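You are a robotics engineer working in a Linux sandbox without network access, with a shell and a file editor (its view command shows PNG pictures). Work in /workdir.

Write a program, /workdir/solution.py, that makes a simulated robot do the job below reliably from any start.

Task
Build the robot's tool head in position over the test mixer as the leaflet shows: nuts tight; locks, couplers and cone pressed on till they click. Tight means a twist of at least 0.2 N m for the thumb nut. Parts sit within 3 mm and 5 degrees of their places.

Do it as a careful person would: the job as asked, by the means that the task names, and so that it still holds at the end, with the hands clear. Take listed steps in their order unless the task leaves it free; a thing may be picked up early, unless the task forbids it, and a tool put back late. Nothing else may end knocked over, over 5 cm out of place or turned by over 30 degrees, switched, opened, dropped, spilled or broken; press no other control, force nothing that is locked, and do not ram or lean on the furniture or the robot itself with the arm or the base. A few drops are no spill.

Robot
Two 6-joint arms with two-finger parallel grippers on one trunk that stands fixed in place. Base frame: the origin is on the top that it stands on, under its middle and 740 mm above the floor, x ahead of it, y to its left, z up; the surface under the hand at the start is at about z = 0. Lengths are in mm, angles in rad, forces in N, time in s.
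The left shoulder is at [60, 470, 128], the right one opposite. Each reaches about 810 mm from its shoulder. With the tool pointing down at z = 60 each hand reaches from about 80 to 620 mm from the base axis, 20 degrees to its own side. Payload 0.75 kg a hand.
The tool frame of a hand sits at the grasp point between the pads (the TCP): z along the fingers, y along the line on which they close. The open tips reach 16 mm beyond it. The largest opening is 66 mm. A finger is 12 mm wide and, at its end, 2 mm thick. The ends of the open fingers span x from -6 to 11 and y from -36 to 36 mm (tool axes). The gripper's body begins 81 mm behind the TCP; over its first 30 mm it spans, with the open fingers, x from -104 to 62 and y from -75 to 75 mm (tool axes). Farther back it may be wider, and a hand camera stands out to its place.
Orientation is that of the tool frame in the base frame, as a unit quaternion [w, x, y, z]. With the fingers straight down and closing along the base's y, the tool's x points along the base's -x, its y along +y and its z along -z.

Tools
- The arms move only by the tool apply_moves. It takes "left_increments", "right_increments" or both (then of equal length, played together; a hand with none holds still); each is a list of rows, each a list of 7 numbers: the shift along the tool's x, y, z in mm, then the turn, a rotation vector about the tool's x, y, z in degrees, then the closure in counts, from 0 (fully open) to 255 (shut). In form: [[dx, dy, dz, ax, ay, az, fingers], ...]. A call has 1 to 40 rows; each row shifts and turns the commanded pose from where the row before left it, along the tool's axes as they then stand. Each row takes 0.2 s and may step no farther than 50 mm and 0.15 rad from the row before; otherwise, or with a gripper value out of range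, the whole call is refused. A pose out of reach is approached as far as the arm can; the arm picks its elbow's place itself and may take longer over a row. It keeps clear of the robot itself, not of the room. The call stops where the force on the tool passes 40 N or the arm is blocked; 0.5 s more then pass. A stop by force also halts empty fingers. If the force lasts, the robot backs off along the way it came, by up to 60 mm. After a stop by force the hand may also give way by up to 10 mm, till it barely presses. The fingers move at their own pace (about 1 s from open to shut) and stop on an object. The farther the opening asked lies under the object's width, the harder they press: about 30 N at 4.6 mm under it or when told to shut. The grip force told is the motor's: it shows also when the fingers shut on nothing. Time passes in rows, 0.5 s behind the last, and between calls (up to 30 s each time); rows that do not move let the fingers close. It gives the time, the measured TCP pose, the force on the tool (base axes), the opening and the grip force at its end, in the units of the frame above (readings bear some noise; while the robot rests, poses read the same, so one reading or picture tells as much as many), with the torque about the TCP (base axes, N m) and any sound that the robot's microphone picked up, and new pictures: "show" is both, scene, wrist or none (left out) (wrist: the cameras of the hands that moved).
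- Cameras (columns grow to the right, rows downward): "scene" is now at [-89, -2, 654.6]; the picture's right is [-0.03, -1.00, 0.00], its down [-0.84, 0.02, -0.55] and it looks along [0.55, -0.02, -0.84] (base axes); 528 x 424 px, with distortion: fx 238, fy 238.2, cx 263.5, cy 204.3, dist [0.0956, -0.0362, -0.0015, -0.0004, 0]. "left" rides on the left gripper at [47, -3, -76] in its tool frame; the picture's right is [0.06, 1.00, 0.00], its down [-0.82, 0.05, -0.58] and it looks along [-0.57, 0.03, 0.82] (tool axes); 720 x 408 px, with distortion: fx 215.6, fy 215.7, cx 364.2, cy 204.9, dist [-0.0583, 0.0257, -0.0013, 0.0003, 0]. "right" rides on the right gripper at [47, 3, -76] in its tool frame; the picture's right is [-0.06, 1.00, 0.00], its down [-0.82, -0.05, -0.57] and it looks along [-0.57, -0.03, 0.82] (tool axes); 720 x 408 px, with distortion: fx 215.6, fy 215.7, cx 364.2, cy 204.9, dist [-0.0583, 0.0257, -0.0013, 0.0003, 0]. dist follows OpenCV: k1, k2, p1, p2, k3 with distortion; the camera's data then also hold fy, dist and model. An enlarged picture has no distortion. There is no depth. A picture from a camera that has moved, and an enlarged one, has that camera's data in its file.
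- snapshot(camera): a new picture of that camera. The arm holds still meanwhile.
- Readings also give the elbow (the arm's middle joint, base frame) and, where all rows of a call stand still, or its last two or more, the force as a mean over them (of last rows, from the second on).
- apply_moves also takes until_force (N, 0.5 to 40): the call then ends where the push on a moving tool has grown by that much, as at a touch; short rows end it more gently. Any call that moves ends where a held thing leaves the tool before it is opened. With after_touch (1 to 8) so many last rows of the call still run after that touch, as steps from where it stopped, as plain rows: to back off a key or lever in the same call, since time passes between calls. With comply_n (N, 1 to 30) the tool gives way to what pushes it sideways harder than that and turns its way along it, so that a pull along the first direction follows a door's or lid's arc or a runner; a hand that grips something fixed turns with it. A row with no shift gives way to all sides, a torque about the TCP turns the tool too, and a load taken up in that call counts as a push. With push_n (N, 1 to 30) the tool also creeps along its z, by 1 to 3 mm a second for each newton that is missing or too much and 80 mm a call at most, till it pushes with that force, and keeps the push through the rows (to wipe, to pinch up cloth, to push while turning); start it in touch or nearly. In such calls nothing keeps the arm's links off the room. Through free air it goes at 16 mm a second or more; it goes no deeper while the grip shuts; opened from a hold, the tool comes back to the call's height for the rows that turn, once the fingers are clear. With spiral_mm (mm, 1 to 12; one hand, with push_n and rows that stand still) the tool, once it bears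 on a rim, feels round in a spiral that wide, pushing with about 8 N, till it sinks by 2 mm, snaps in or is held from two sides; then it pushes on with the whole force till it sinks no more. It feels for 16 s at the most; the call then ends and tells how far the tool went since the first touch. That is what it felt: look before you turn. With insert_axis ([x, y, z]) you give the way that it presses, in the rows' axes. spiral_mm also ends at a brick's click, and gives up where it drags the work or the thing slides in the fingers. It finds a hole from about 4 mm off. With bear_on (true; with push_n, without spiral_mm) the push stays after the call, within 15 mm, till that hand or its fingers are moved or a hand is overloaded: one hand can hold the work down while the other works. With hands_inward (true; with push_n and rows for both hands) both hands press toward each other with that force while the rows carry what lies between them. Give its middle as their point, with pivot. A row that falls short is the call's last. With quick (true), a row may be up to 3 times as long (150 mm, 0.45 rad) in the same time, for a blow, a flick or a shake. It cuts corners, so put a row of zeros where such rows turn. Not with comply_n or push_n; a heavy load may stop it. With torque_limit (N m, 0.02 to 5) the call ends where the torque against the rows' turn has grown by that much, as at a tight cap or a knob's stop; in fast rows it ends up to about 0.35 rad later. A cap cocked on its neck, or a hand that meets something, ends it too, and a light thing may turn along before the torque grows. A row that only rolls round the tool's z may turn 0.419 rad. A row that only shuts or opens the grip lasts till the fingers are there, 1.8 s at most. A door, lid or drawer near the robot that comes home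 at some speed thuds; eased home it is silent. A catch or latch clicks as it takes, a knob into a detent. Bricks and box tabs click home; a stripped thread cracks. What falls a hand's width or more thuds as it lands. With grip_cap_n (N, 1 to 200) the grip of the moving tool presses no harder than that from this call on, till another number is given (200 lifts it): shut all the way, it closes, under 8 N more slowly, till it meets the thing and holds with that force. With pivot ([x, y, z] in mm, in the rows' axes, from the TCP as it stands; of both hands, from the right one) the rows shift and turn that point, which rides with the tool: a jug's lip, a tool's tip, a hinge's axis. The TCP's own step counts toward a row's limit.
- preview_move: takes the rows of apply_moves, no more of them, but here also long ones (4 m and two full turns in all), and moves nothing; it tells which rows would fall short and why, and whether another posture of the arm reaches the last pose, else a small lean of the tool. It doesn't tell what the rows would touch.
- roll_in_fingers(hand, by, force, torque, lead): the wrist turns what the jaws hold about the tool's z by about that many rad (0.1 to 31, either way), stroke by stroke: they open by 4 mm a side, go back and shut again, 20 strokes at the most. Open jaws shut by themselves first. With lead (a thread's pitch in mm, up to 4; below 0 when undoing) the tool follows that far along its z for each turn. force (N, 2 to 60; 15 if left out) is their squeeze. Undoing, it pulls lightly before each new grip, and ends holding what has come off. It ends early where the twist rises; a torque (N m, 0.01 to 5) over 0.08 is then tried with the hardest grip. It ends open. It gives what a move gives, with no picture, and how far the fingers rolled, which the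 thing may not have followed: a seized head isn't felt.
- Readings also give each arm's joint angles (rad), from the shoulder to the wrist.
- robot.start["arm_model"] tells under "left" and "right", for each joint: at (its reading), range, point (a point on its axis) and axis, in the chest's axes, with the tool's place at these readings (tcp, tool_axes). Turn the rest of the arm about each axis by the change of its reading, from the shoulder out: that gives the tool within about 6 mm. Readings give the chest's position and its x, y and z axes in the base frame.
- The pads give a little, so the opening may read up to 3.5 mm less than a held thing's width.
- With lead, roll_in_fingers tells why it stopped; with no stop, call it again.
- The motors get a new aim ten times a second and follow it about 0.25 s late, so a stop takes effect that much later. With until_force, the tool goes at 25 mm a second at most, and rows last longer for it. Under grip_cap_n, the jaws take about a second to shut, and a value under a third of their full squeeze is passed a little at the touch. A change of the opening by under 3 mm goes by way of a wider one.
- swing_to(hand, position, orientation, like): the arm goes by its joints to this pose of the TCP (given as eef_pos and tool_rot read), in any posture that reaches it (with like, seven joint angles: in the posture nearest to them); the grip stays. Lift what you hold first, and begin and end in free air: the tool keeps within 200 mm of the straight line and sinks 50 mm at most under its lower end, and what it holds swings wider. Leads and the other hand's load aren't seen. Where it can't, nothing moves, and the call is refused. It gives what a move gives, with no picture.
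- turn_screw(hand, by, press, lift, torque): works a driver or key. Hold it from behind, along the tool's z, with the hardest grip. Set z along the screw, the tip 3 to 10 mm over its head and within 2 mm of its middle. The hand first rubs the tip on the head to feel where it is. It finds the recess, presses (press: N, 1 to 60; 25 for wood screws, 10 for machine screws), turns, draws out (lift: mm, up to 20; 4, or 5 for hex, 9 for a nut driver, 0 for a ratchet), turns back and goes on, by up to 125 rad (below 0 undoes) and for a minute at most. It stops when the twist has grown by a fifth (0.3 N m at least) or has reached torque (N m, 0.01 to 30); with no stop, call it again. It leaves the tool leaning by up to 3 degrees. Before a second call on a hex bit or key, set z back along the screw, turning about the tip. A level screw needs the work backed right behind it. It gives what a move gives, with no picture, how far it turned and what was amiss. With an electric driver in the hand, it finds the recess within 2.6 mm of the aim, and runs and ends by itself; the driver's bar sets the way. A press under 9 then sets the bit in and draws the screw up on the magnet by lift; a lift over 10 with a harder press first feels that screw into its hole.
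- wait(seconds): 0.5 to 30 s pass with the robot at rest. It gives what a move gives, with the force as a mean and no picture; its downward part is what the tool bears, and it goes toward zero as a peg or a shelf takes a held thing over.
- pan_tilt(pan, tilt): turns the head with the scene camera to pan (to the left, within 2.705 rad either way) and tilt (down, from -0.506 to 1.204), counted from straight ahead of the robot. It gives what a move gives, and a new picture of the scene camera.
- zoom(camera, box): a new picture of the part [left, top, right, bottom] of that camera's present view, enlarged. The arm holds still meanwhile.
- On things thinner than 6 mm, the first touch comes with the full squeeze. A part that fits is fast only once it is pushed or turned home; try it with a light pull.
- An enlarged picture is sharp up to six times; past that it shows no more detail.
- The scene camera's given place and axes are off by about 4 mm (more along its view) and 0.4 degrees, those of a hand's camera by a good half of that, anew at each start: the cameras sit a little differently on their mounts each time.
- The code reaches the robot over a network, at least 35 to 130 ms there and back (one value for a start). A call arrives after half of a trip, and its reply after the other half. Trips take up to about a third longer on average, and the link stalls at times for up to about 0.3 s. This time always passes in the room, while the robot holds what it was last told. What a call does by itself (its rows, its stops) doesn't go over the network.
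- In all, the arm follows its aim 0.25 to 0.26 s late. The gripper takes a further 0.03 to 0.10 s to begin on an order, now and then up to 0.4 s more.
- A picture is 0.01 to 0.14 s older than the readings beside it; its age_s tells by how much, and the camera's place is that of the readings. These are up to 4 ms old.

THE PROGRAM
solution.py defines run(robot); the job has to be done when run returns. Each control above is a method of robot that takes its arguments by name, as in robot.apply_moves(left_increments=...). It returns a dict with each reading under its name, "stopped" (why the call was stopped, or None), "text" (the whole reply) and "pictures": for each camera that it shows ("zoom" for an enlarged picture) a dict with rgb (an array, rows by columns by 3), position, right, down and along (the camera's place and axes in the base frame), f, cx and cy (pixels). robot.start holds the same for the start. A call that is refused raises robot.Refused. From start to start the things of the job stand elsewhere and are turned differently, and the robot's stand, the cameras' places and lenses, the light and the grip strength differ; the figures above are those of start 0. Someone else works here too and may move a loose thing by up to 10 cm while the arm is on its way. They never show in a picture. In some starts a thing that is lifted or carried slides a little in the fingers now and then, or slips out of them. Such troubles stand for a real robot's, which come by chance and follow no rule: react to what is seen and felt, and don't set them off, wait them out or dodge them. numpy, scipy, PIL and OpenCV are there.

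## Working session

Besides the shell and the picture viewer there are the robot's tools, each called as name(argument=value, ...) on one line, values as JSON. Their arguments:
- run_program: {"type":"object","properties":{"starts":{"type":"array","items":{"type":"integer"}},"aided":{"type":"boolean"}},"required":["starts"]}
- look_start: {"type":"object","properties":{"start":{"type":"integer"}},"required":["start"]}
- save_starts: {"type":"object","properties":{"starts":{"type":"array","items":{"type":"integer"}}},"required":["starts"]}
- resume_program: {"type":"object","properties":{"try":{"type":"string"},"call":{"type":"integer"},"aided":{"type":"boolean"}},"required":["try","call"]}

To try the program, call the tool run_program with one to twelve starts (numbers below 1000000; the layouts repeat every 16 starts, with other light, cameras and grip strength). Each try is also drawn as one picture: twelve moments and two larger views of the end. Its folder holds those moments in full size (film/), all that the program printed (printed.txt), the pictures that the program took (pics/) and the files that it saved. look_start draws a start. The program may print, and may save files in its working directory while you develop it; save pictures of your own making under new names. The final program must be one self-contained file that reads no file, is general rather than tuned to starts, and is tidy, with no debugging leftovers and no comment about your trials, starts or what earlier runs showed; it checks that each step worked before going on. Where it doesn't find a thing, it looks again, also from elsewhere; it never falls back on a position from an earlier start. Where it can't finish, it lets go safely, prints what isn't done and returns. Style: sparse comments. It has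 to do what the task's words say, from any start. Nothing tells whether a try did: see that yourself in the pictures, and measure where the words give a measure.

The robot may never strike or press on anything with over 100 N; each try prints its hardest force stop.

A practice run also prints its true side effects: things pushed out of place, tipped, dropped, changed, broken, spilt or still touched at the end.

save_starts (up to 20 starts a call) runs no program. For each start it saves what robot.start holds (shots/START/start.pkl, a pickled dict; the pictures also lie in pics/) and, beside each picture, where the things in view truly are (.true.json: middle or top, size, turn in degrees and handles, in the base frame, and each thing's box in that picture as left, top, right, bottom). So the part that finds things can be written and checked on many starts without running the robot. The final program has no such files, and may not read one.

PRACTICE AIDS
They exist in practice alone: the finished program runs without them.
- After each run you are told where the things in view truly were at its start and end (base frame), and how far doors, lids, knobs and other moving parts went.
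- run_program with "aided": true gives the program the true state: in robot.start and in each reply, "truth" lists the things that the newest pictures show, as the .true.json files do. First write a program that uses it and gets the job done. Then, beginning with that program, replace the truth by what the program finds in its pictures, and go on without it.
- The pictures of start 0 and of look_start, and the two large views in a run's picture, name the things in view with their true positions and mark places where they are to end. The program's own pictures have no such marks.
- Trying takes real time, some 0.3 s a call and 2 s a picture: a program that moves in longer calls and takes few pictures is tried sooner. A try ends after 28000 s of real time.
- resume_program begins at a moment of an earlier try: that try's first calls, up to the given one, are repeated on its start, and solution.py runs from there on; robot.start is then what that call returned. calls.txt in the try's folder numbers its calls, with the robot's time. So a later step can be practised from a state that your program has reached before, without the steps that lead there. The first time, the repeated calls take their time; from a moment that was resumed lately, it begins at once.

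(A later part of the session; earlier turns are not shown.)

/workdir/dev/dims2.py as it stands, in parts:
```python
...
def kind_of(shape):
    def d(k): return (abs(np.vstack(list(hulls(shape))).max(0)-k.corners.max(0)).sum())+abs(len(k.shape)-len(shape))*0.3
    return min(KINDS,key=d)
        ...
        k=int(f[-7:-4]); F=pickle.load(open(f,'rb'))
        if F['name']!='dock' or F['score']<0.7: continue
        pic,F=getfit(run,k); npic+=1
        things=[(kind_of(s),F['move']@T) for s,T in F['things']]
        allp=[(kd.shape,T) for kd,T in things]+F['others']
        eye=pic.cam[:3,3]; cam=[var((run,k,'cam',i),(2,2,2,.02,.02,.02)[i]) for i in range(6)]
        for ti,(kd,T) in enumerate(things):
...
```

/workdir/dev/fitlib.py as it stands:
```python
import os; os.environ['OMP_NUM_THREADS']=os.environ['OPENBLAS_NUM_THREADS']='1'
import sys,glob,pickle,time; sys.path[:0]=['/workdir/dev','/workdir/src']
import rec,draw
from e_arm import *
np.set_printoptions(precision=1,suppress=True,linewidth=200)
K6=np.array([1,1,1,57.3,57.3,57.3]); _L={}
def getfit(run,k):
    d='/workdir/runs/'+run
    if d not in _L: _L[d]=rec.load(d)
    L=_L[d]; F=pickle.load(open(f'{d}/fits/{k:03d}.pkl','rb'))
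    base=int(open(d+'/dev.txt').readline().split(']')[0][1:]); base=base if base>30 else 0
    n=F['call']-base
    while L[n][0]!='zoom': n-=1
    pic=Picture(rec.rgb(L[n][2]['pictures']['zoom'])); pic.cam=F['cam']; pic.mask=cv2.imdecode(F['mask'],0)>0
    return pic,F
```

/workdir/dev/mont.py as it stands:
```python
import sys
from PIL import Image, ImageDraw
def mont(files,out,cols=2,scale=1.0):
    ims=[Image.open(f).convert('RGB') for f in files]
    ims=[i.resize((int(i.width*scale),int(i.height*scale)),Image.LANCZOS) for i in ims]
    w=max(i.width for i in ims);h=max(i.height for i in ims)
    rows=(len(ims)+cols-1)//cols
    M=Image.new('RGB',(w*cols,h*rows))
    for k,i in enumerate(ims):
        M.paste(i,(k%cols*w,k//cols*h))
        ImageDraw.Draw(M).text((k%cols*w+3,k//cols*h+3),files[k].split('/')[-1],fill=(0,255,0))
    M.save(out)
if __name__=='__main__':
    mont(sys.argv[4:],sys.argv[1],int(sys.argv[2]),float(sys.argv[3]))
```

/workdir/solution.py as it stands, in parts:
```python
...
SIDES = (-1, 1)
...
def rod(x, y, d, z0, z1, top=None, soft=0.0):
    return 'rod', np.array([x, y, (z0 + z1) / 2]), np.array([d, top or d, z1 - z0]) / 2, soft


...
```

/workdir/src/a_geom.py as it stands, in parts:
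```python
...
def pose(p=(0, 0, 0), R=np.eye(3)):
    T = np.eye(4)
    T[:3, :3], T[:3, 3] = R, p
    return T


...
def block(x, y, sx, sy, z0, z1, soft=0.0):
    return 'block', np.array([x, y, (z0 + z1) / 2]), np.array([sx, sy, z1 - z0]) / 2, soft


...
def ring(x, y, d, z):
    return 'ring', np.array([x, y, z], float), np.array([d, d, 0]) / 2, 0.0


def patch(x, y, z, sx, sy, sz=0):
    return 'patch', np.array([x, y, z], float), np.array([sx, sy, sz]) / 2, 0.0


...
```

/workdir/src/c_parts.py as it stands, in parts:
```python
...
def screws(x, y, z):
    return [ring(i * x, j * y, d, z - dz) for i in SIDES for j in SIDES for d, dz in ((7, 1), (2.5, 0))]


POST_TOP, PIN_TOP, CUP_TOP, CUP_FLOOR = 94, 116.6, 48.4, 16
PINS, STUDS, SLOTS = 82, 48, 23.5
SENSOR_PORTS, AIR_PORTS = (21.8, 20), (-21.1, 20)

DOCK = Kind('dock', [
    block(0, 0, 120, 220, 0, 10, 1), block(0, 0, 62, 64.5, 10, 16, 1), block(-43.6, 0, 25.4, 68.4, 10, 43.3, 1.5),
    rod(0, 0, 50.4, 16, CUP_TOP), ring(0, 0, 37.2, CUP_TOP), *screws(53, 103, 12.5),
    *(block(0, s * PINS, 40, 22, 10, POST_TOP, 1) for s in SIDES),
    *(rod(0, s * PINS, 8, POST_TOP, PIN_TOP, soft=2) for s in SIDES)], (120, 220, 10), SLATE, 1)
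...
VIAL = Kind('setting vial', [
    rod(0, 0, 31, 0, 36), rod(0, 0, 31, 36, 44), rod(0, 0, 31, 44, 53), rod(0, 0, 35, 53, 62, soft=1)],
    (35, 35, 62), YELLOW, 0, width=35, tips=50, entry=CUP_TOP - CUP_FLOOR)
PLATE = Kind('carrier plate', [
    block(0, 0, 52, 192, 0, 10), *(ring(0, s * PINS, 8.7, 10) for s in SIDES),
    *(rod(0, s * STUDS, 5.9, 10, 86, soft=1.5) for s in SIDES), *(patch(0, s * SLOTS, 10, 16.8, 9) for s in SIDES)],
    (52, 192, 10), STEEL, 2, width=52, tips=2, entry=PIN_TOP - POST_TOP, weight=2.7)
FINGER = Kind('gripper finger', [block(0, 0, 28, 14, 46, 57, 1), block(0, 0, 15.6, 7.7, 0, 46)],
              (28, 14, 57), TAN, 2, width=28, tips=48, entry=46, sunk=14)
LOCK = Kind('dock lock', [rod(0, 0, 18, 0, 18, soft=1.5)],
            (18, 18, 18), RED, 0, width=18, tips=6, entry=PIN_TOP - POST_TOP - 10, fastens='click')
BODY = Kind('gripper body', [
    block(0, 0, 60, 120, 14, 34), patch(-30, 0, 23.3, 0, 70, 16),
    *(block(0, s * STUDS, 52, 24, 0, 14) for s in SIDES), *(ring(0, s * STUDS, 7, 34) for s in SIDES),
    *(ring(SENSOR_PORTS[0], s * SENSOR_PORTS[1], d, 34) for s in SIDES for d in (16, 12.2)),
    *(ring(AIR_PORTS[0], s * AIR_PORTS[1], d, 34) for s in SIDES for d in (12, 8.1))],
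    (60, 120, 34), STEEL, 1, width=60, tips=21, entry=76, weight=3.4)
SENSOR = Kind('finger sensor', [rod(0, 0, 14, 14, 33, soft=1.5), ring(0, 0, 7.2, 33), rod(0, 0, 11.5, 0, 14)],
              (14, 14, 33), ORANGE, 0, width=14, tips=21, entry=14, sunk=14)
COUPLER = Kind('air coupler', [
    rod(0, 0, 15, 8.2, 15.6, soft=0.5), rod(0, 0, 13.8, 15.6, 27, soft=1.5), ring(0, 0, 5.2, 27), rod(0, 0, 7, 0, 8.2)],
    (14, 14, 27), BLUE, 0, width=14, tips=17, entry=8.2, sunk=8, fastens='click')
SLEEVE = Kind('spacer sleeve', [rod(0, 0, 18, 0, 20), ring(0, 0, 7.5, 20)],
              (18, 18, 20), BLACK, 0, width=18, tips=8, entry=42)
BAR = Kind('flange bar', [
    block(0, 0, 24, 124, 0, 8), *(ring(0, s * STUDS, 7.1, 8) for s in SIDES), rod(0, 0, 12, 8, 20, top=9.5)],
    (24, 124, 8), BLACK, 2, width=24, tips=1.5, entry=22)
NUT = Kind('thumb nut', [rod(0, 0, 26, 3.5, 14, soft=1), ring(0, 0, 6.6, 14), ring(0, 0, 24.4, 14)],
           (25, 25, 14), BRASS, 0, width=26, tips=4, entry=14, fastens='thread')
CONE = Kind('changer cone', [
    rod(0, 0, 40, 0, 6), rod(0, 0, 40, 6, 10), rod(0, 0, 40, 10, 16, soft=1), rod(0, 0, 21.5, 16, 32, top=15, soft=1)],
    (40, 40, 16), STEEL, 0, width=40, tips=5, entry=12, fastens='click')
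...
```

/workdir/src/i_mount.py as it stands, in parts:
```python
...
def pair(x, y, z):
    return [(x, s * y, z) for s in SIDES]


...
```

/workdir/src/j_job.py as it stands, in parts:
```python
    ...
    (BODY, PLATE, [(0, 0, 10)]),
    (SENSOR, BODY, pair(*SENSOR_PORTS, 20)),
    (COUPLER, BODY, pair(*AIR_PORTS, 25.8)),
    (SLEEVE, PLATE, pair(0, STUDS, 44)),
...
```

```bash
cd /workdir && python3 - <<'E'
s=open('src/c_parts.py').read()
def R(a,b):
    global s
    assert a in s,a
    s=s.replace(a,b)
R("for d, dz in ((7, 1), (2.5, 0))]","for d, dz in ((6.2, 0.3), (2.1, 0))]")
R("*screws(53, 103, 12.5)","*screws(53, 103, 12.7)")
R("SENSOR_PORTS, AIR_PORTS = (21.8, 20), (-21.1, 20)","SENSOR_PORTS, AIR_PORTS = (21.5, 20), (-21.5, 20)")
R("block(0, 0, 62, 64.5, 10, 16, 1), block(-43.6, 0, 25.4, 68.4, 10, 43.3, 1.5)","block(0, 0, 62, 64.4, 10, 15.3, 1), block(-43.6, 0, 25.4, 68, 9, 43.8, 1.5)")
R("rod(0, 0, 50.4, 16, CUP_TOP)","rod(0, 0, 50.1, 16, CUP_TOP)")
R("ring(0, s * PINS, 8.7, 10)","ring(0, s * PINS, 9.3, 10)")
R("patch(0, s * SLOTS, 10, 16.8, 9)","patch(0, s * SLOTS, 9.8, 17.4, 9)")
R("[rod(0, 0, 18, 0, 18, soft=1.5)]","[rod(0, 0, 17.7, 0, 17.7, soft=1.3)]")
R("block(0, 0, 60, 120, 14, 34), patch(-30, 0, 23.3, 0, 70, 16)","block(0, 0, 60, 120, 12.8, 34), patch(-30, 0, 23.8, 0, 70, 16)")
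R("block(0, s * STUDS, 52, 24, 0, 14)","block(0, s * STUDS, 52.4, 24, 0, 12.8)")
R("ring(0, s * STUDS, 7, 34)","ring(0, s * STUDS, 7.4, 34)")
R("s * SENSOR_PORTS[1], d, 34) for s in SIDES for d in (16, 12.2)","s * SENSOR_PORTS[1], d, 34.4) for s in SIDES for d in (16.1, 12.6)")
R("s * AIR_PORTS[1], d, 34)","s * AIR_PORTS[1], d, 34.4)")
R("[rod(0, 0, 14, 14, 33, soft=1.5), ring(0, 0, 7.2, 33), rod(0, 0, 11.5, 0, 14)]","[rod(0, 0, 14, 14, 32.6, soft=0.5), ring(0, 0, 7.3, 33.1), rod(0, 0, 11.8, 0, 14)]")
R("rod(0, 0, 13.8, 15.6, 27, soft=1.5)","rod(0, 0, 13.5, 15.6, 26.7, soft=1)")
R("tips=17, entry=8.2","tips=17, entry=7.5")
R("[rod(0, 0, 18, 0, 20), ring(0, 0, 7.5, 20)]","[rod(0, 0, 17.6, 0, 19.8), ring(0, 0, 7.5, 19.8)]")
R("block(0, 0, 24, 124, 0, 8), *(ring(0, s * STUDS, 7.1, 8)","block(0, 0, 23.9, 123.9, 1.5, 7.5), *(ring(0, s * STUDS, 7.1, 8)")
R("[rod(0, 0, 26, 3.5, 14, soft=1), ring(0, 0, 6.6, 14), ring(0, 0, 24.4, 14)]","[rod(0, 0, 25.9, 3.8, 13.6, soft=1), ring(0, 0, 6.4, 14), ring(0, 0, 24.5, 14)]")
open('src/c_parts.py','w').write(s)
s=open('src/j_job.py').read()
R("pair(*SENSOR_PORTS, 20)","pair(*SENSOR_PORTS, 20.4)")
R("pair(*AIR_PORTS, 25.8)","pair(*AIR_PORTS, 26.5)")
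open('src/j_job.py','w').write(s)
s=open('dev/dims2.py').read()
R("""        if F['name']!='dock' or F['score']<0.7: continue
        pic,F=getfit(run,k); npic+=1
        things=[(kind_of(s),F['move']@T) for s,T in F['things']]
        allp=[(kd.shape,T) for kd,T in things]+F['others']
""","""        if not F['name'].startswith('check') or F['score']<0.6: continue
        pic,F=getfit(run,k); npic+=1
        things=[(kind_of(s),T) for s,T in F['others']]
        kd=kind_of(F['things'][0][0]); T=F['move']@F['things'][0][1]; T=pose(T[:3,3],F['things'][0][1][:3,:3])
        if kd is NUT and T[2,3]>169: continue
        things.append((kd,T))
        SEAT={VIAL:16,PLATE:94,FINGER:58,LOCK:104,BODY:104,SENSOR:124.4,COUPLER:130.5,SLEEVE:138,BAR:158,NUT:166,CONE:166,DOCK:0}
        for kd,T in things: T[2,3]=SEAT[kd]
        allp=[(kd.shape,T) for kd,T in things]
""")
open('dev/dims3.py','w').write(s)
E
export MALLOC_TRIM_THRESHOLD_=1000000000 MALLOC_MMAP_THRESHOLD_=1000000000; cd dev && python3 dims3.py 028_start{0,1,3,4,5,7} 027_start2 | grep -v "^dock b\|^dock r"; cd ..; python3 dev/mont.py /tmp/m.png 2 1.0 $(for s in 0 3; do n=$(grep "check changer" runs/028_start$s/dev.txt | sed 's/.*fit#\([0-9]*\).*/\1/'); echo runs/028_start$s/fits/$n.jpg; n=$(grep "fit#[0-9]* changer" runs/028_start$s/dev.txt | tail -1| sed 's/.*fit#\([0-9]*\).*/\1/'); echo runs/028_start$s/fits/$n.jpg; done)
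```

```text
131 pictures
air coupler ring 0.0 5.2 5.2 27.0 27.0 n=356 q=0.89: D top +0.10, Z top -0.01
air coupler rod 0.0 13.5 13.5 15.6 26.7 n=1756 q=0.84: D bot +0.09, D side -0.29, D top -0.00, Z bot +0.22, Z top -0.14
air coupler rod 0.0 15.0 15.0 8.2 15.6 n=1568 q=0.75: D bot +0.09, D side -0.07, D top +0.04, Z bot +0.02, Z top +0.14
carrier plate block 0.0 52.0 192.0 0.0 10.0 n=10116 q=0.94: Sx -0.07, Sy -0.05, Z bot +0.16, Z top -0.21
carrier plate patch 0.0 17.4 9.0 9.8 9.8 n=814 q=0.89: Sx +0.04, Sy -0.24, Y +0.04, Z top -0.35
carrier plate ring 0.0 9.3 9.3 10.0 10.0 n=274 q=0.89: D top +0.31, Y -0.02, Z top -0.10
carrier plate rod 0.0 5.9 5.9 10.0 86.0 n=9709 q=0.78: D bot +0.76, D side -0.03, D top +0.23, Y -0.04, Z bot -0.28, Z top -0.16
changer cone rod 0.0 21.5 15.0 16.0 32.0 n=352 q=0.55: D bot +0.57, D top +0.51, Z bot +0.13, Z top +0.34
changer cone rod 0.0 40.0 40.0 0.0 6.0 n=378 q=0.76: D bot -0.60, D side +0.02, D top +0.37, Z top +0.12
changer cone rod 0.0 40.0 40.0 6.0 10.0 n=376 q=0.71: D bot +0.44, D top +0.29, Z bot +0.18, Z top +0.36
changer cone rod 0.0 40.0 40.0 10.0 16.0 n=576 q=0.73: D bot +0.72, D top +0.18, Z bot -0.11, Z top +0.84
dock lock rod 0.0 17.7 17.7 0.0 17.7 n=2330 q=0.76: D bot +0.50, D side -0.18, D top +0.30, Z bot -0.08, Z top -0.18
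finger sensor ring 0.0 7.3 7.3 33.1 33.1 n=838 q=0.84: D top -0.08, Z top +0.19
finger sensor rod 0.0 11.8 11.8 0.0 14.0 n=28 q=0.94: Z top -0.30
finger sensor rod 0.0 14.0 14.0 14.0 32.6 n=3253 q=0.76: D bot -0.04, D side -0.02, D top +0.05, Z bot +0.44, Z top -0.17
flange bar block 0.0 23.9 123.9 1.5 7.5 n=2389 q=0.75: Sx -0.01, Sy +0.12, Z top -0.45
flange bar ring 0.0 7.1 7.1 8.0 8.0 n=74 q=0.65: D top +0.05, Y -0.03
flange bar rod 0.0 12.0 9.5 8.0 20.0 n=435 q=0.56: D bot +0.04, D side -0.08, D top +0.06, Z top -0.23
gripper body block 0.0 52.4 24.0 0.0 12.8 n=1164 q=0.73: Sx +0.42, Sy -0.19, Y -0.03, Z bot +0.30, Z top -0.25
gripper body block 0.0 60.0 120.0 12.8 34.0 n=7498 q=0.82: Sx -0.09, Sy -0.17, Z bot -0.09, Z top +0.15
gripper body patch 30.0 0.0 70.0 15.8 31.8 n=1743 q=0.84: Sy +0.07, X +0.15, Z top +0.97
gripper body ring 0.0 7.4 7.4 34.0 34.0 n=489 q=0.85: D top +0.09, Y -0.03, Z top +0.30
gripper body ring 21.5 8.1 8.1 34.4 34.4 n=523 q=0.87: D top -0.08, X -0.03, Y -0.02, Z top -0.04
gripper body ring 21.5 12.0 12.0 34.4 34.4 n=789 q=0.85: D top -0.05, X -0.03, Y -0.03, Z top -0.02
gripper body ring 21.5 12.6 12.6 34.4 34.4 n=593 q=0.73: D top -0.29, X -0.08, Y +0.03, Z top -0.27
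gripper body ring 21.5 16.1 16.1 34.4 34.4 n=1276 q=0.80: D top +0.03, X +0.14, Y -0.02, Z top +0.06
gripper finger block 0.0 28.0 14.0 46.0 57.0 n=1638 q=0.86: Sx +0.13, Sy +0.12, Z bot +0.36, Z top -0.08
setting vial rod 0.0 31.0 31.0 0.0 36.0 n=180 q=0.77: D top +0.08, Z top +0.02
setting vial rod 0.0 31.0 31.0 36.0 44.0 n=294 q=0.71: D bot +0.05, D top +0.34, Z bot -0.07, Z top +0.65
setting vial rod 0.0 31.0 31.0 44.0 53.0 n=127 q=0.61: D bot +0.30, Z bot +0.59
setting vial rod 0.0 35.0 35.0 53.0 62.0 n=598 q=0.68: D bot -0.08, D side -0.63, D top +0.30, Z top +0.11
spacer sleeve ring 0.0 7.5 7.5 19.8 19.8 n=120 q=0.55: D top +0.52, Z top +0.32
spacer sleeve rod 0.0 17.6 17.6 0.0 19.8 n=733 q=0.77: D bot +0.41, D side +0.11, D top +0.10, Z bot +0.41, Z top -0.20
thumb nut ring 0.0 6.4 6.4 14.0 14.0 n=211 q=0.74: D top -0.01, Z top +0.02
thumb nut ring 0.0 24.5 24.5 14.0 14.0 n=850 q=0.73: D top +0.18, Z top -0.25
thumb nut rod 0.0 25.9 25.9 3.8 13.6 n=1366 q=0.69: D bot +0.48, D side -0.09, D top -0.17, Z bot +0.33, Z top -0.07
```

View /tmp/m.png

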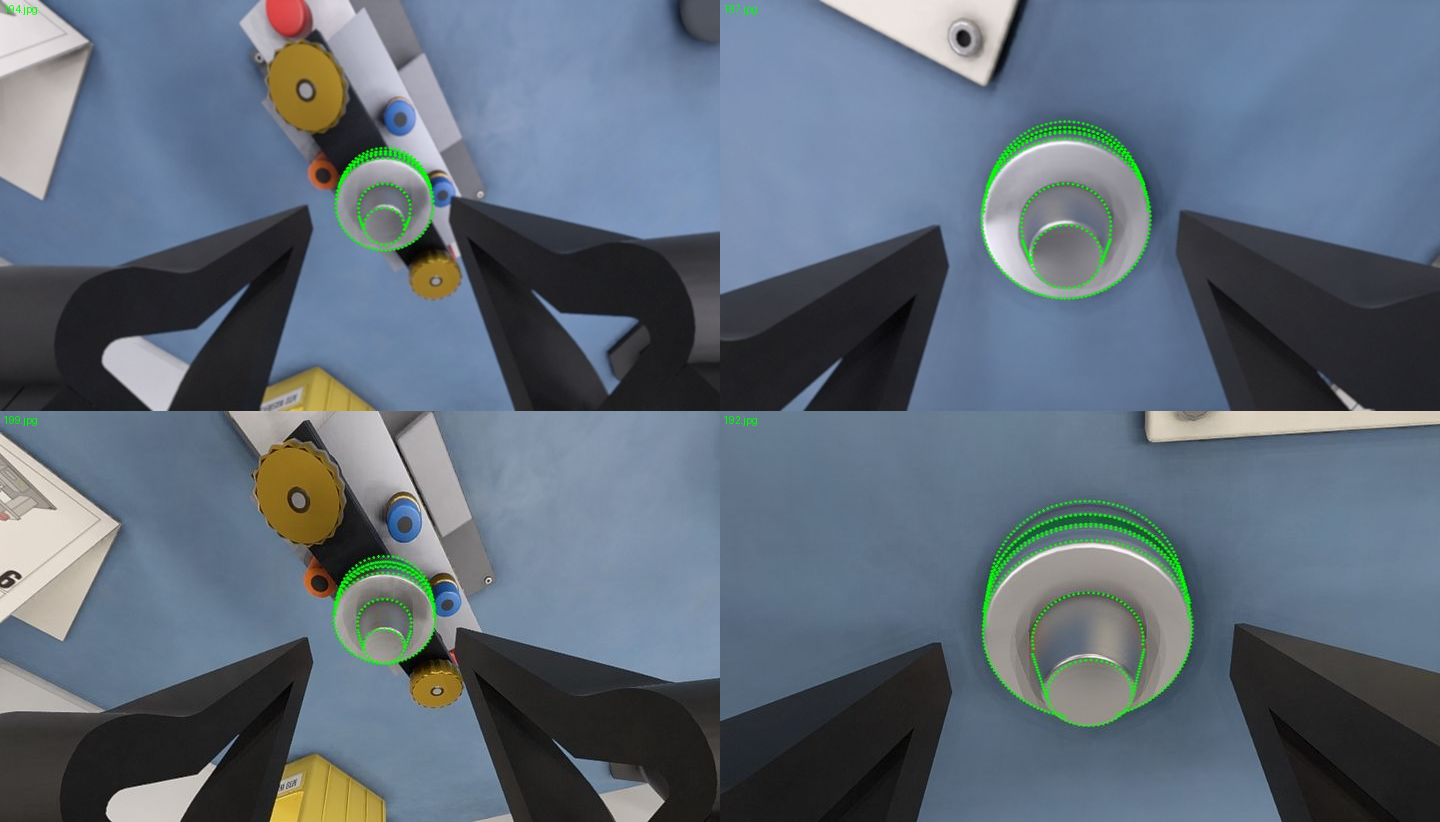

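```bash
cd /workdir && sed -i 's/rod(0, 0, 40, 0, 6), rod(0, 0, 40, 6, 10), rod(0, 0, 40, 10, 16, soft=1), rod(0, 0, 21.5, 16, 32, top=15, soft=1)\]/rod(0, 0, 39.7, 0, 6), rod(0, 0, 40.3, 6, 10.2), rod(0, 0, 40, 10.2, 16.5), rod(0, 0, 21.5, 16.5, 32, top=15)]/' src/c_parts.py && cat > dev/span.sh <<'E'
#!/bin/bash
# span.sh RUN FROM TO [regex] [width]
sed 's/  */ /g; s/\[ /[/g; s/ \]/]/g; s/; the commanded pose is now the measured one//; s/ dq \[.*lead \[[^]]*\]//' /workdir/runs/$1/dev.txt | awk -F'[][]' -v a=$2 -v b=$3 '$2>=a && $2<=b' | grep -E "${4:-.}" | cut -c1-${5:-170}
E
chmod +x dev/span.sh; dev/span.sh 028_start0 618 619; dev/span.sh 028_start0 634 660 'went|##|REPLY'; dev/span.sh 028_start0 722 750; echo; dev/span.sh 028_start0 366 384
```

```text
[618] ## twist 25.90 0.03 -0.36 0.14 [-0.4 0.3 -0.1]
[619] ## twist 25.90 0.01 -0.25 0.18 [-0.5 0.4 -0.1]
[634] ## gripped thumb nut 25.70
[635] went r [322.1 -500.8 25.9] miss [1.1 -0.1 -0.] [-0.1 -0.3 -0.1] F [-1. 0.2 -10.2] w 25.70
[636] went r [323.1 -500.9 70.9] miss [0.7 -0.2 0.3] [-0.1 0. -0.] F [1.4 -0.8 -8.7] w 25.70
[637] went r [287.8 2.3 219.9] miss [0.8 0.7 -1.9] [2.6 -1. 0.2] F [-10. -20.4 -9.4] w 25.70
[639] went r [287.6 2.4 206.3] miss [1. 0.4 -0.9] [0.5 0.2 -0.2] F [-8.8 -18.4 -8.2] w 25.70
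[641] went r [287. 2.5 204.2] miss [-0.6 -0.2 2.5] [0.1 -0.2 0.1] F [6.8 16.7 3.6] w 25.70
[642] went r [287. 2.5 204.2] miss [-0.3 0.4 -2.4] [-0.2 0.2 -0.1] F [-0.9 -0.8 3.] w 25.70
[643] went r [287. 2.5 204.2] miss [0.8 -0.1 1.] [0. -0.1 -0.3] F [11.6 23.4 8.8] w 25.70
[644] went r [287. 2.5 196.3] miss [0.5 -0. 2.] [0. -0.2 -0.1] F [12.5 25.2 8.8] w 25.70
[645] went r [287. 2.5 189.2] miss [0.3 -0. 8.9] [0.9 -0.5 -0.1] F [13.2 22.6 11.5] w 25.70
[645] ## lowered thumb nut [0.4 0.1 12.]
[646] REPLY the right tool went since the first touch: [0.5, 0.5, -6.7] / stopped in row 2 (right hand): it sank and bears again, or is held from two sides
[646] ## felt thumb nut [1.1 1.3 5.2]
[647] ## stands [0.7 0.8 4.9] 2.52
[648] went r [287.2 2.5 191.6] miss [0.4 0.5 -0.2] [0. -0.1 -0.] F [-2.6 -4.1 -0.2] w 25.60
[650] went r [287.3 3.1 213.3] miss [0.5 1.1 -3.5] [-0.2 0. -0.1] F [-11.1 -21.4 -10.2] w 37.50
[651] ## checked thumb nut 0.74 [-0.2 0.4 4.3]
[652] went r [287.3 2.4 206.] miss [0.5 0.9 -2.1] [0.3 -0.1 -0.] F [-4.5 -9.2 -2.5] w 37.50
[653] ## checked thumb nut 0.79 [-0. 0.1 5.3]
[654] went r [286.3 6.3 190.5] miss [-0.5 -1.3 -0.8] [-0.5 0.1 -0.1] F [-6.3 -14. -5.6] w 37.50
[655] went r [286.3 6.3 190.5] miss [-0.1 0.1 -3.1] [-0.3 0.1 0.2] F [8.8 18.8 5.] w 37.50
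[656] went r [286.3 6.3 190.5] miss [-0.1 -0.2 1.] [-0. 0.1 0.] F [7.7 17.5 4.9] w 37.50
[658] ## twist 25.70 5.78 0.69 0.07 [-0.9 0.6 0.4]
[724] went r [286.3 6.3 189.1] miss [0.2 0.6 0.3] [0.1 -0.1 0.1] F [-1.5 -3.4 1.3] w 36.80
[726] ## twist 25.60 2.92 0.68 0.02 [0.1 1.8 -0.6]
[729] went r [286.3 6.3 189.] miss [0.6 0.9 0.8] [-0.1 0.1 -0.2] F [11.3 21.3 7.7] w 36.50
[730] went r [286.3 6.3 189.] miss [0.4 0.5 1.3] [-0.1 0.1 -0.] F [12. 23. 7.1] w 36.50
[732] REPLY heard: pop
[732] ## twist 25.20 2.70 0.68 0.04 [-0.5 0.5 1.8]
[735] went r [286.3 6.3 188.9] miss [-0.4 0.8 1.7] [0.3 -0.2 0.1] F [5.6 9.9 6.7] w 37.30
[737] ## twist 25.90 2.48 0.68 0.01 [-0. 1.5 1.3]
[741] ## twist 25.80 2.26 0.70 0.05 [-0.3 1.3 -0.8]
[744] went r [286.3 6.3 188.6] miss [0.5 -0.3 1.] [0.1 -0.2 0.1] F [10.7 22.6 7.2] w 36.60
[746] REPLY heard: pop
[746] ## twist 25.10 2.04 0.68 0.04 [-1. -0.7 5.]
[749] went r [286.3 6.3 188.5] miss [0.6 0. 2.5] [0.2 -0.2 -0.2] F [-5.2 -9.5 -1.6] w 37.30
[750] went r [286.3 6.3 188.5] miss [-0.2 0. -1.] [-0.1 0.2 0.1] F [10. 17.7 3.1] w 37.30

[366] went l [384.7 338. 25.4] miss [0.9 -0.6 0.9] [-0.1 -0.1 0.1] F [1.3 -0.9 4.8] w 28.90
[367] ## gripped spacer sleeve 16.80
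[367] off [0.9 -0. -0.2 0. 0.2 0.]
[368] went l [385.5 337.9 31.3] miss [0.2 0. 0.8] [-0.1 -0.2 0.1] F [-0.9 1. -7.7] w 16.80
[369] went l [385.7 337.9 77.1] miss [0.8 -0.5 0.9] [0. -0.1 -0.1] F [-0.9 0.4 -8.] w 16.80
[370] went l [287.3 0.7 225.3] miss [-0.9 0.6 -0.9] [0.3 -0.3 -0.] F [-10.2 19.3 -10.] w 16.80
[371] slid 0.90 [-1.7 -0.1 1.9 -0. -1. 0.] snug 0.85
[371] fit#130 held spacer sleeve 0.85 32 x [-1. 0.1 0.4 -0.1 -0.7 0.] sd [0.2 0.1 0.3 0.3 0.4 0.5]
[371] fit#131 dock 0.78 338 x [-0.2 -0.5 0.2 -0. 0.1 0.] sd [0.1 0.2 0.3 0.1 0.1 0.1]
[372] went l [287.3 1.6 211.6] miss [-0.7 0. -1.7] [0.1 0.1 0.] F [2.7 -5.1 6.9] w 16.80
[373] slid 0.78 [-0.2 -0.1 0. 0.2 0.2 -0.1] snug 0.78
[373] fit#132 held spacer sleeve 0.78 65 x [-0.2 -0.1 0. 0.2 0.2 -0.] sd [0.1 0.1 0.2 0.3 0.3 0.5]
[373] fit#133 dock 0.74 462 x [0.1 -0.6 0.3 -0. -0. 0.1] sd [0.1 0.2 0.2 0.1 0.1 0.1]
[374] went l [287.3 1.8 209.5] miss [-0.2 0.8 1.7] [-0.2 -0.4 -0.2] F [10. -21.1 8.1] w 16.80
[375] went l [287.3 1.8 209.5] miss [-0.4 0.5 7.4] [-0.4 -0.3 0.] F [4.7 -9. 3.1] w 16.80
[376] went l [287.3 1.8 209.5] miss [-0.4 0.3 -0.8] [0.2 0. 0.1] F [1.3 -5.1 6.] w 16.80
[377] went l [287.3 1.8 199.7] miss [-0.5 -0.2 3.8] [-0.3 -0.1 0.2] F [10.3 -22.3 9.6] w 16.80
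[378] went l [287.3 1.8 190.7] miss [-0.4 -0.5 9.9] [-1.3 -0.4 -0.3] F [6. -14.7 7.4] w 16.80
[378] ## lowered spacer sleeve [-0.3 -0.8 37.]
[379] REPLY the left tool went since the first touch: [-0.6, -4.0, -3.6]
[379] ## felt spacer sleeve [-0.4 -5.9 -4.3]
[380] slid 0.73 [-0.4 0.1 -1.9 0. 0.8 -0.] snug 0.70
[380] fit#134 held spacer sleeve 0.70 31 x [-1.3 0.2 -0.5 0. -0.2 -0.] sd [0.2 0.1 0.3 0.4 0.5 0.5]
[380] ## stands [-0.3 -5.1 -3.9] 3.68
[381] went l [286. -0.8 159.4] miss [0. -1.9 -0.1] [-0. -0. 0.] F [1.2 8.1 17.] w 16.10
[383] went l [287. -3.5 179.5] miss [-5.5 -1.8 -12.4] [1. 0.5 -0.2] F [-7.4 17.1 -5.9] w 29.30
[384] fit#135 dock 0.68 383 x [-0.6 -0.1 0.1 0.1 -0. 0.1] sd [0.1 0.1 0.2 0.1 0.1 0.1]
[384] fit#136 check spacer sleeve 0.84 34 x [1.3 -0.4 -2.1 0.3 -0. -0.] sd [0.4 0.2 0.4 0.6 0.8 1.]
[384] ## checked spacer sleeve 0.84 [-0.4 -1.3 -2.1]
[384] plan spacer sleeve picks [inf inf inf inf inf inf inf inf inf 11.4 inf 4.4 inf 3.5] puts [0.6 inf 1. inf 2. inf 3.8 5.3 6.5 7.4 1.6 inf 4.2 5.7]
[384] ## carry spacer sleeve left 8.27 [160.7 384.9 -0.] [135. 25. 0.] lean 15.00
```

```bash
cd /workdir && dev/span.sh 028_start3 114 150 'went|##|REPLY|fit' 190; dev/span.sh 028_start4 575 590
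```

```text
[114] went r [285.8 -96.2 109.4] miss [0.5 1. 2.8] [-0.1 -0. 0.2] F [4.8 7.6 14.4] w 51.50
[114] ## lowered carrier plate [0.5 1. -0.2]
[115] fit#34 held carrier plate 0.93 220 x [0.2 -0. -0.1 0. 0.1 -0.] sd [0.1 0. 0.1 0.1 0.1 0.1]
[115] ## stands [0.8 0.9 -0.2] 0.08
[116] went r [286.5 -95.1 112.6] miss [-0.2 -0.7 0.6] [-0.2 0. 0.] F [-4. -3.2 -1.7] w 51.50
[118] went r [286.8 -95.4 133.1] miss [-0.3 -0.7 -0.2] [0.1 0.1 -0.1] F [-1.3 -0.6 -7.9] w 62.50
[119] fit#35 dock 0.83 114 x [0.4 0.1 0.1 0.2 -0.1 -0.] sd [0.1 0.2 0.2 0.1 0.1 0.1]
[119] fit#36 check carrier plate 0.93 223 x [0.4 0.2 -0.2 0. -0.1 0.2] sd [0.1 0.1 0.2 0.1 0.1 0.]
[119] ## checked carrier plate 0.93 [0.4 0.2 -0.2]
[119] ## STATE 2 call 119
[119] ## carry gripper finger right 0.89 [261.2 -337.5 6.] [286.1 -123.1 58.] lean 0.00
[120] went r [261.2 -334.5 129.] miss [0.4 1.3 -0.3] [0.4 0. 0.3] F [9.2 6. 0.8] w 62.50
[122] fit#37 gripper finger 0.85 95 x [0.1 -1.7 0.6 -0.1 -0. 0.] sd [0.1 0.1 0.4 0.2 0.1 0.3]
[123] went r [261.2 -336. 86.] miss [0.4 1.3 1.] [-0. 0.1 0.1] F [1.2 1.2 6.5] w 38.30
[124] fit#38 gripper finger 0.88 195 x [0.3 0. 0.4 -0. -0.1 -0.] sd [0.1 0.1 0.3 0.2 0.1 0.3]
[125] went r [261.4 -335.9 70.] miss [-0.3 -0.7 0.2] [-0. 0.1 -0.1] F [0.5 2. 5.5] w 38.30
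[126] ## gripped gripper finger 26.70
[127] went r [260.8 -336.4 89.5] miss [-0.1 -1.2 0.5] [-0.1 -0.4 -0.2] F [1.7 -0.7 -7.1] w 26.70
[128] went r [260.7 -337.6 135.] miss [-0.5 -0.2 -0.5] [0.1 0.3 -0.2] F [-0.7 2. -8.2] w 26.70
[129] went r [286.1 -120.6 187.5] miss [-1.7 -1.5 -3.3] [-0.4 0.1 0.1] F [3. 3.6 6.1] w 26.70
[130] fit#39 held gripper finger 0.87 46 x [0.1 -0.2 0.2 0.3 0.2 0.1] sd [0.2 0.1 0.3 0.2 0.3 0.4]
[130] fit#40 dock 0.88 284 x [0.5 0.3 -0. 0. 0. 0.1] sd [0.1 0.1 0.2 0.1 0.1 0.1]
[131] went r [286. -120.5 173.7] miss [-0.4 -0.5 0.3] [-0.2 -0.3 0.] F [1.7 2.6 5.8] w 26.70
[132] fit#41 held gripper finger 0.91 141 x [-0.1 0.1 -0.1 -0.2 0.6 -0.2] sd [0.1 0.1 0.3 0.2 0.3 0.3]
[132] fit#42 dock 0.75 368 x [-0.2 0.2 0.1 0. 0. -0.] sd [0.1 0.1 0.2 0.1 0. 0.1]
[133] went r [286. -120.7 171.6] miss [-0.1 -0.3 -3.] [-0.5 0.3 0.1] F [6. 8. 4.1] w 26.70
[134] went r [286. -120.7 171.6] miss [-1.6 0.3 -1.9] [-0.2 0.1 -0.1] F [5.5 7. 3.2] w 26.70
[135] went r [286. -120.7 171.6] miss [0. -0.1 -0.9] [-0.1 0. 0.1] F [0.4 1.9 1.8] w 26.70
[136] went r [286. -120.7 161.7] miss [1.2 0. 6.] [0.5 -0.2 -0.1] F [4.1 5.5 19.5] w 26.70
[136] ## lowered gripper finger [1.3 0.5 46.1]
[137] REPLY the right tool went since the first touch: [-0.6, -0.5, -1.7]
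[137] ## felt gripper finger [1.3 0.9 44.6]
[138] fit#43 held gripper finger 0.72 130 x [-0.5 0.2 -0.4 0.1 0.3 -0.2] sd [0.2 0.1 0.3 0.2 0.4 0.4]
[138] ## stands [1.6 1.7 44.9] 1.37
[139] went r [287. -120.9 175.2] miss [-1.8 -2. -5.2] [-0.9 0.5 -0.1] F [-6.4 -9.2 -6.1] w 26.70
[141] went r [286.3 -121.3 187.2] miss [0.8 2. -0.7] [-0. -0. 0.2] F [-0.3 -0.8 2.5] w 26.70
[142] fit#44 held gripper finger 0.90 47 x [0.7 -0.4 -0.5 0.1 1.6 -0.] sd [0.2 0.1 0.3 0.3 0.2 0.4]
[142] ## SLID 0.90 [0.7 -0.4 -0.5 0.1 1.6 -0.]
[142] fit#45 dock 0.89 261 x [-0.1 -0.2 -0.5 -0.1 -0. 0.] sd [0.1 0.2 0.3 0.1 0.1 0.1]
[143] went r [285.9 -120.9 172.8] miss [1.2 0.9 -0.5] [-0.2 -0.1 -0.1] F [9.6 13. 3.7] w 26.70
[144] fit#46 held gripper finger 0.74 139 x [-0.1 -0.1 -0.3 0.3 0.3 0.] sd [0.2 0.1 0.3 0.2 0.2 0.3]
[144] fit#47 dock 0.74 362 x [0.1 -0.1 0.1 0. 0. 0.] sd [0.1 0.2 0.2 0.1 0. 0.1]
[145] went r [285.9 -121.1 170.4] miss [1.6 -1.1 -0.1] [-0.4 0.2 0.] F [3.4 5.8 4.9] w 26.70
[146] went r [285.9 -121.1 170.4] miss [1.2 -0.8 -1.5] [-0.2 0.4 -0.] F [5. 7.1 5.3] w 26.70
[147] went r [285.9 -121.1 170.4] miss [-0.4 -0.2 -2.8] [-0.3 0.2 0.] F [6. 7.5 3.8] w 26.70
[148] went r [285.9 -121.1 170.4] miss [1.5 -1.7 -2.7] [-0.4 0.4 0.] F [4. 6.2 4.6] w 26.70
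[149] went r [285.9 -121.1 170.4] miss [-0. -0.4 -2.3] [-0.3 0.2 0.2] F [4.8 6.2 4.3] w 26.70
[150] went r [285.9 -121.1 159.1] miss [-0.7 0.1 -0.4] [-0.1 0.2 0.] F [2. 3. 5.5] w 26.70
[575] went l [242.2 3.5 189.2] miss [0.6 0.5 3.6] [-0.2 -0.2 0.1] F [7. -19.4 6.9] w 37.20
[576] went l [242.2 3.5 189.2] miss [-0.9 -0.1 -0.3] [-0.2 -0.2 0.] F [3.4 -4.4 7.3] w 37.20
[578] ## twist 25.90 3.14 0.69 0.07 [0.9 0.8 -1.6]
[581] went l [242.2 3.5 189.1] miss [1.3 -1.1 -0.7] [-0. 0. 0.1] F [8.7 -23.3 6.8] w 36.70
[582] went l [242.2 3.5 189.1] miss [0.4 -0.5 0.7] [-0.1 0. -0.] F [6.9 -20.2 6.5] w 36.70
[584] ## twist 25.60 2.92 0.69 0.02 [-0. 1.1 -0.9]
[587] went l [242.2 3.5 189.] miss [-0.6 0.2 6.7] [-0.5 0. -0.] F [1.7 -6.3 1.1] w 36.80
[588] went l [242.2 3.5 189.] miss [0.6 -0.6 -3.8] [0.5 0.1 0.1] F [0.3 2.6 2.3] w 36.80
[589] went l [242.2 3.5 189.] miss [-1.4 -0.2 -4.7] [0.3 0.3 0.] F [3.6 -9.1 -1.7] w 36.80
[589] ## TROUBLE the left hand does not get to its place
[590] went l [240.9 3.3 204.3] miss [0.5 -1.1 -1.1] [0. -0. -0.1] F [-8.5 23.2 -9.2] w 36.80
```

```bash
cd /workdir; ls; wc -l src/*; cat dev/build.py; ls runs | tail -20
```

```text
dev
pics
runs
shots
solution.py
src
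start0
  182 src/a_geom.py
  214 src/b_vision.py
  105 src/c_parts.py
   94 src/d_survey.py
  348 src/e_arm.py
  186 src/f_plan.py
  138 src/g_table.py
  136 src/h_hands.py
  206 src/i_mount.py
  133 src/j_job.py
 1742 total
"""python3 dev/build.py [final]: joins src/*.py into solution.py"""
import glob,sys,re
final='final' in sys.argv
out=[]
for f in sorted(glob.glob('/workdir/src/[a-z]_*.py')):
    for l in open(f).read().rstrip('\n').split('\n'):
        if re.match(r'from [a-z]_\w+ import \*',l): continue
        if l.endswith('#dev') and final: continue
        if l.startswith('from devtools'): out.append("import sys; sys.path.insert(0,'/workdir/dev')")
        out.append(l)
s=re.sub(r'\n{4,}','\n\n\n','\n'.join(out))+'\n'
for a in sys.argv[1:]:
    if '=' in a: s+=a+'\n'
open('/workdir/solution.py','w').write(s); compile(s,'solution.py','exec'); print(len(s.split('\n')),'lines')
018_start0
019_start0
019_start1
020_start0
021_start0
022_start0
022_start2
022_start3
022_start6
023_start2
024_start2
025_start2
026_start2
027_start2
028_start0
028_start1
028_start3
028_start4
028_start5
028_start7
```

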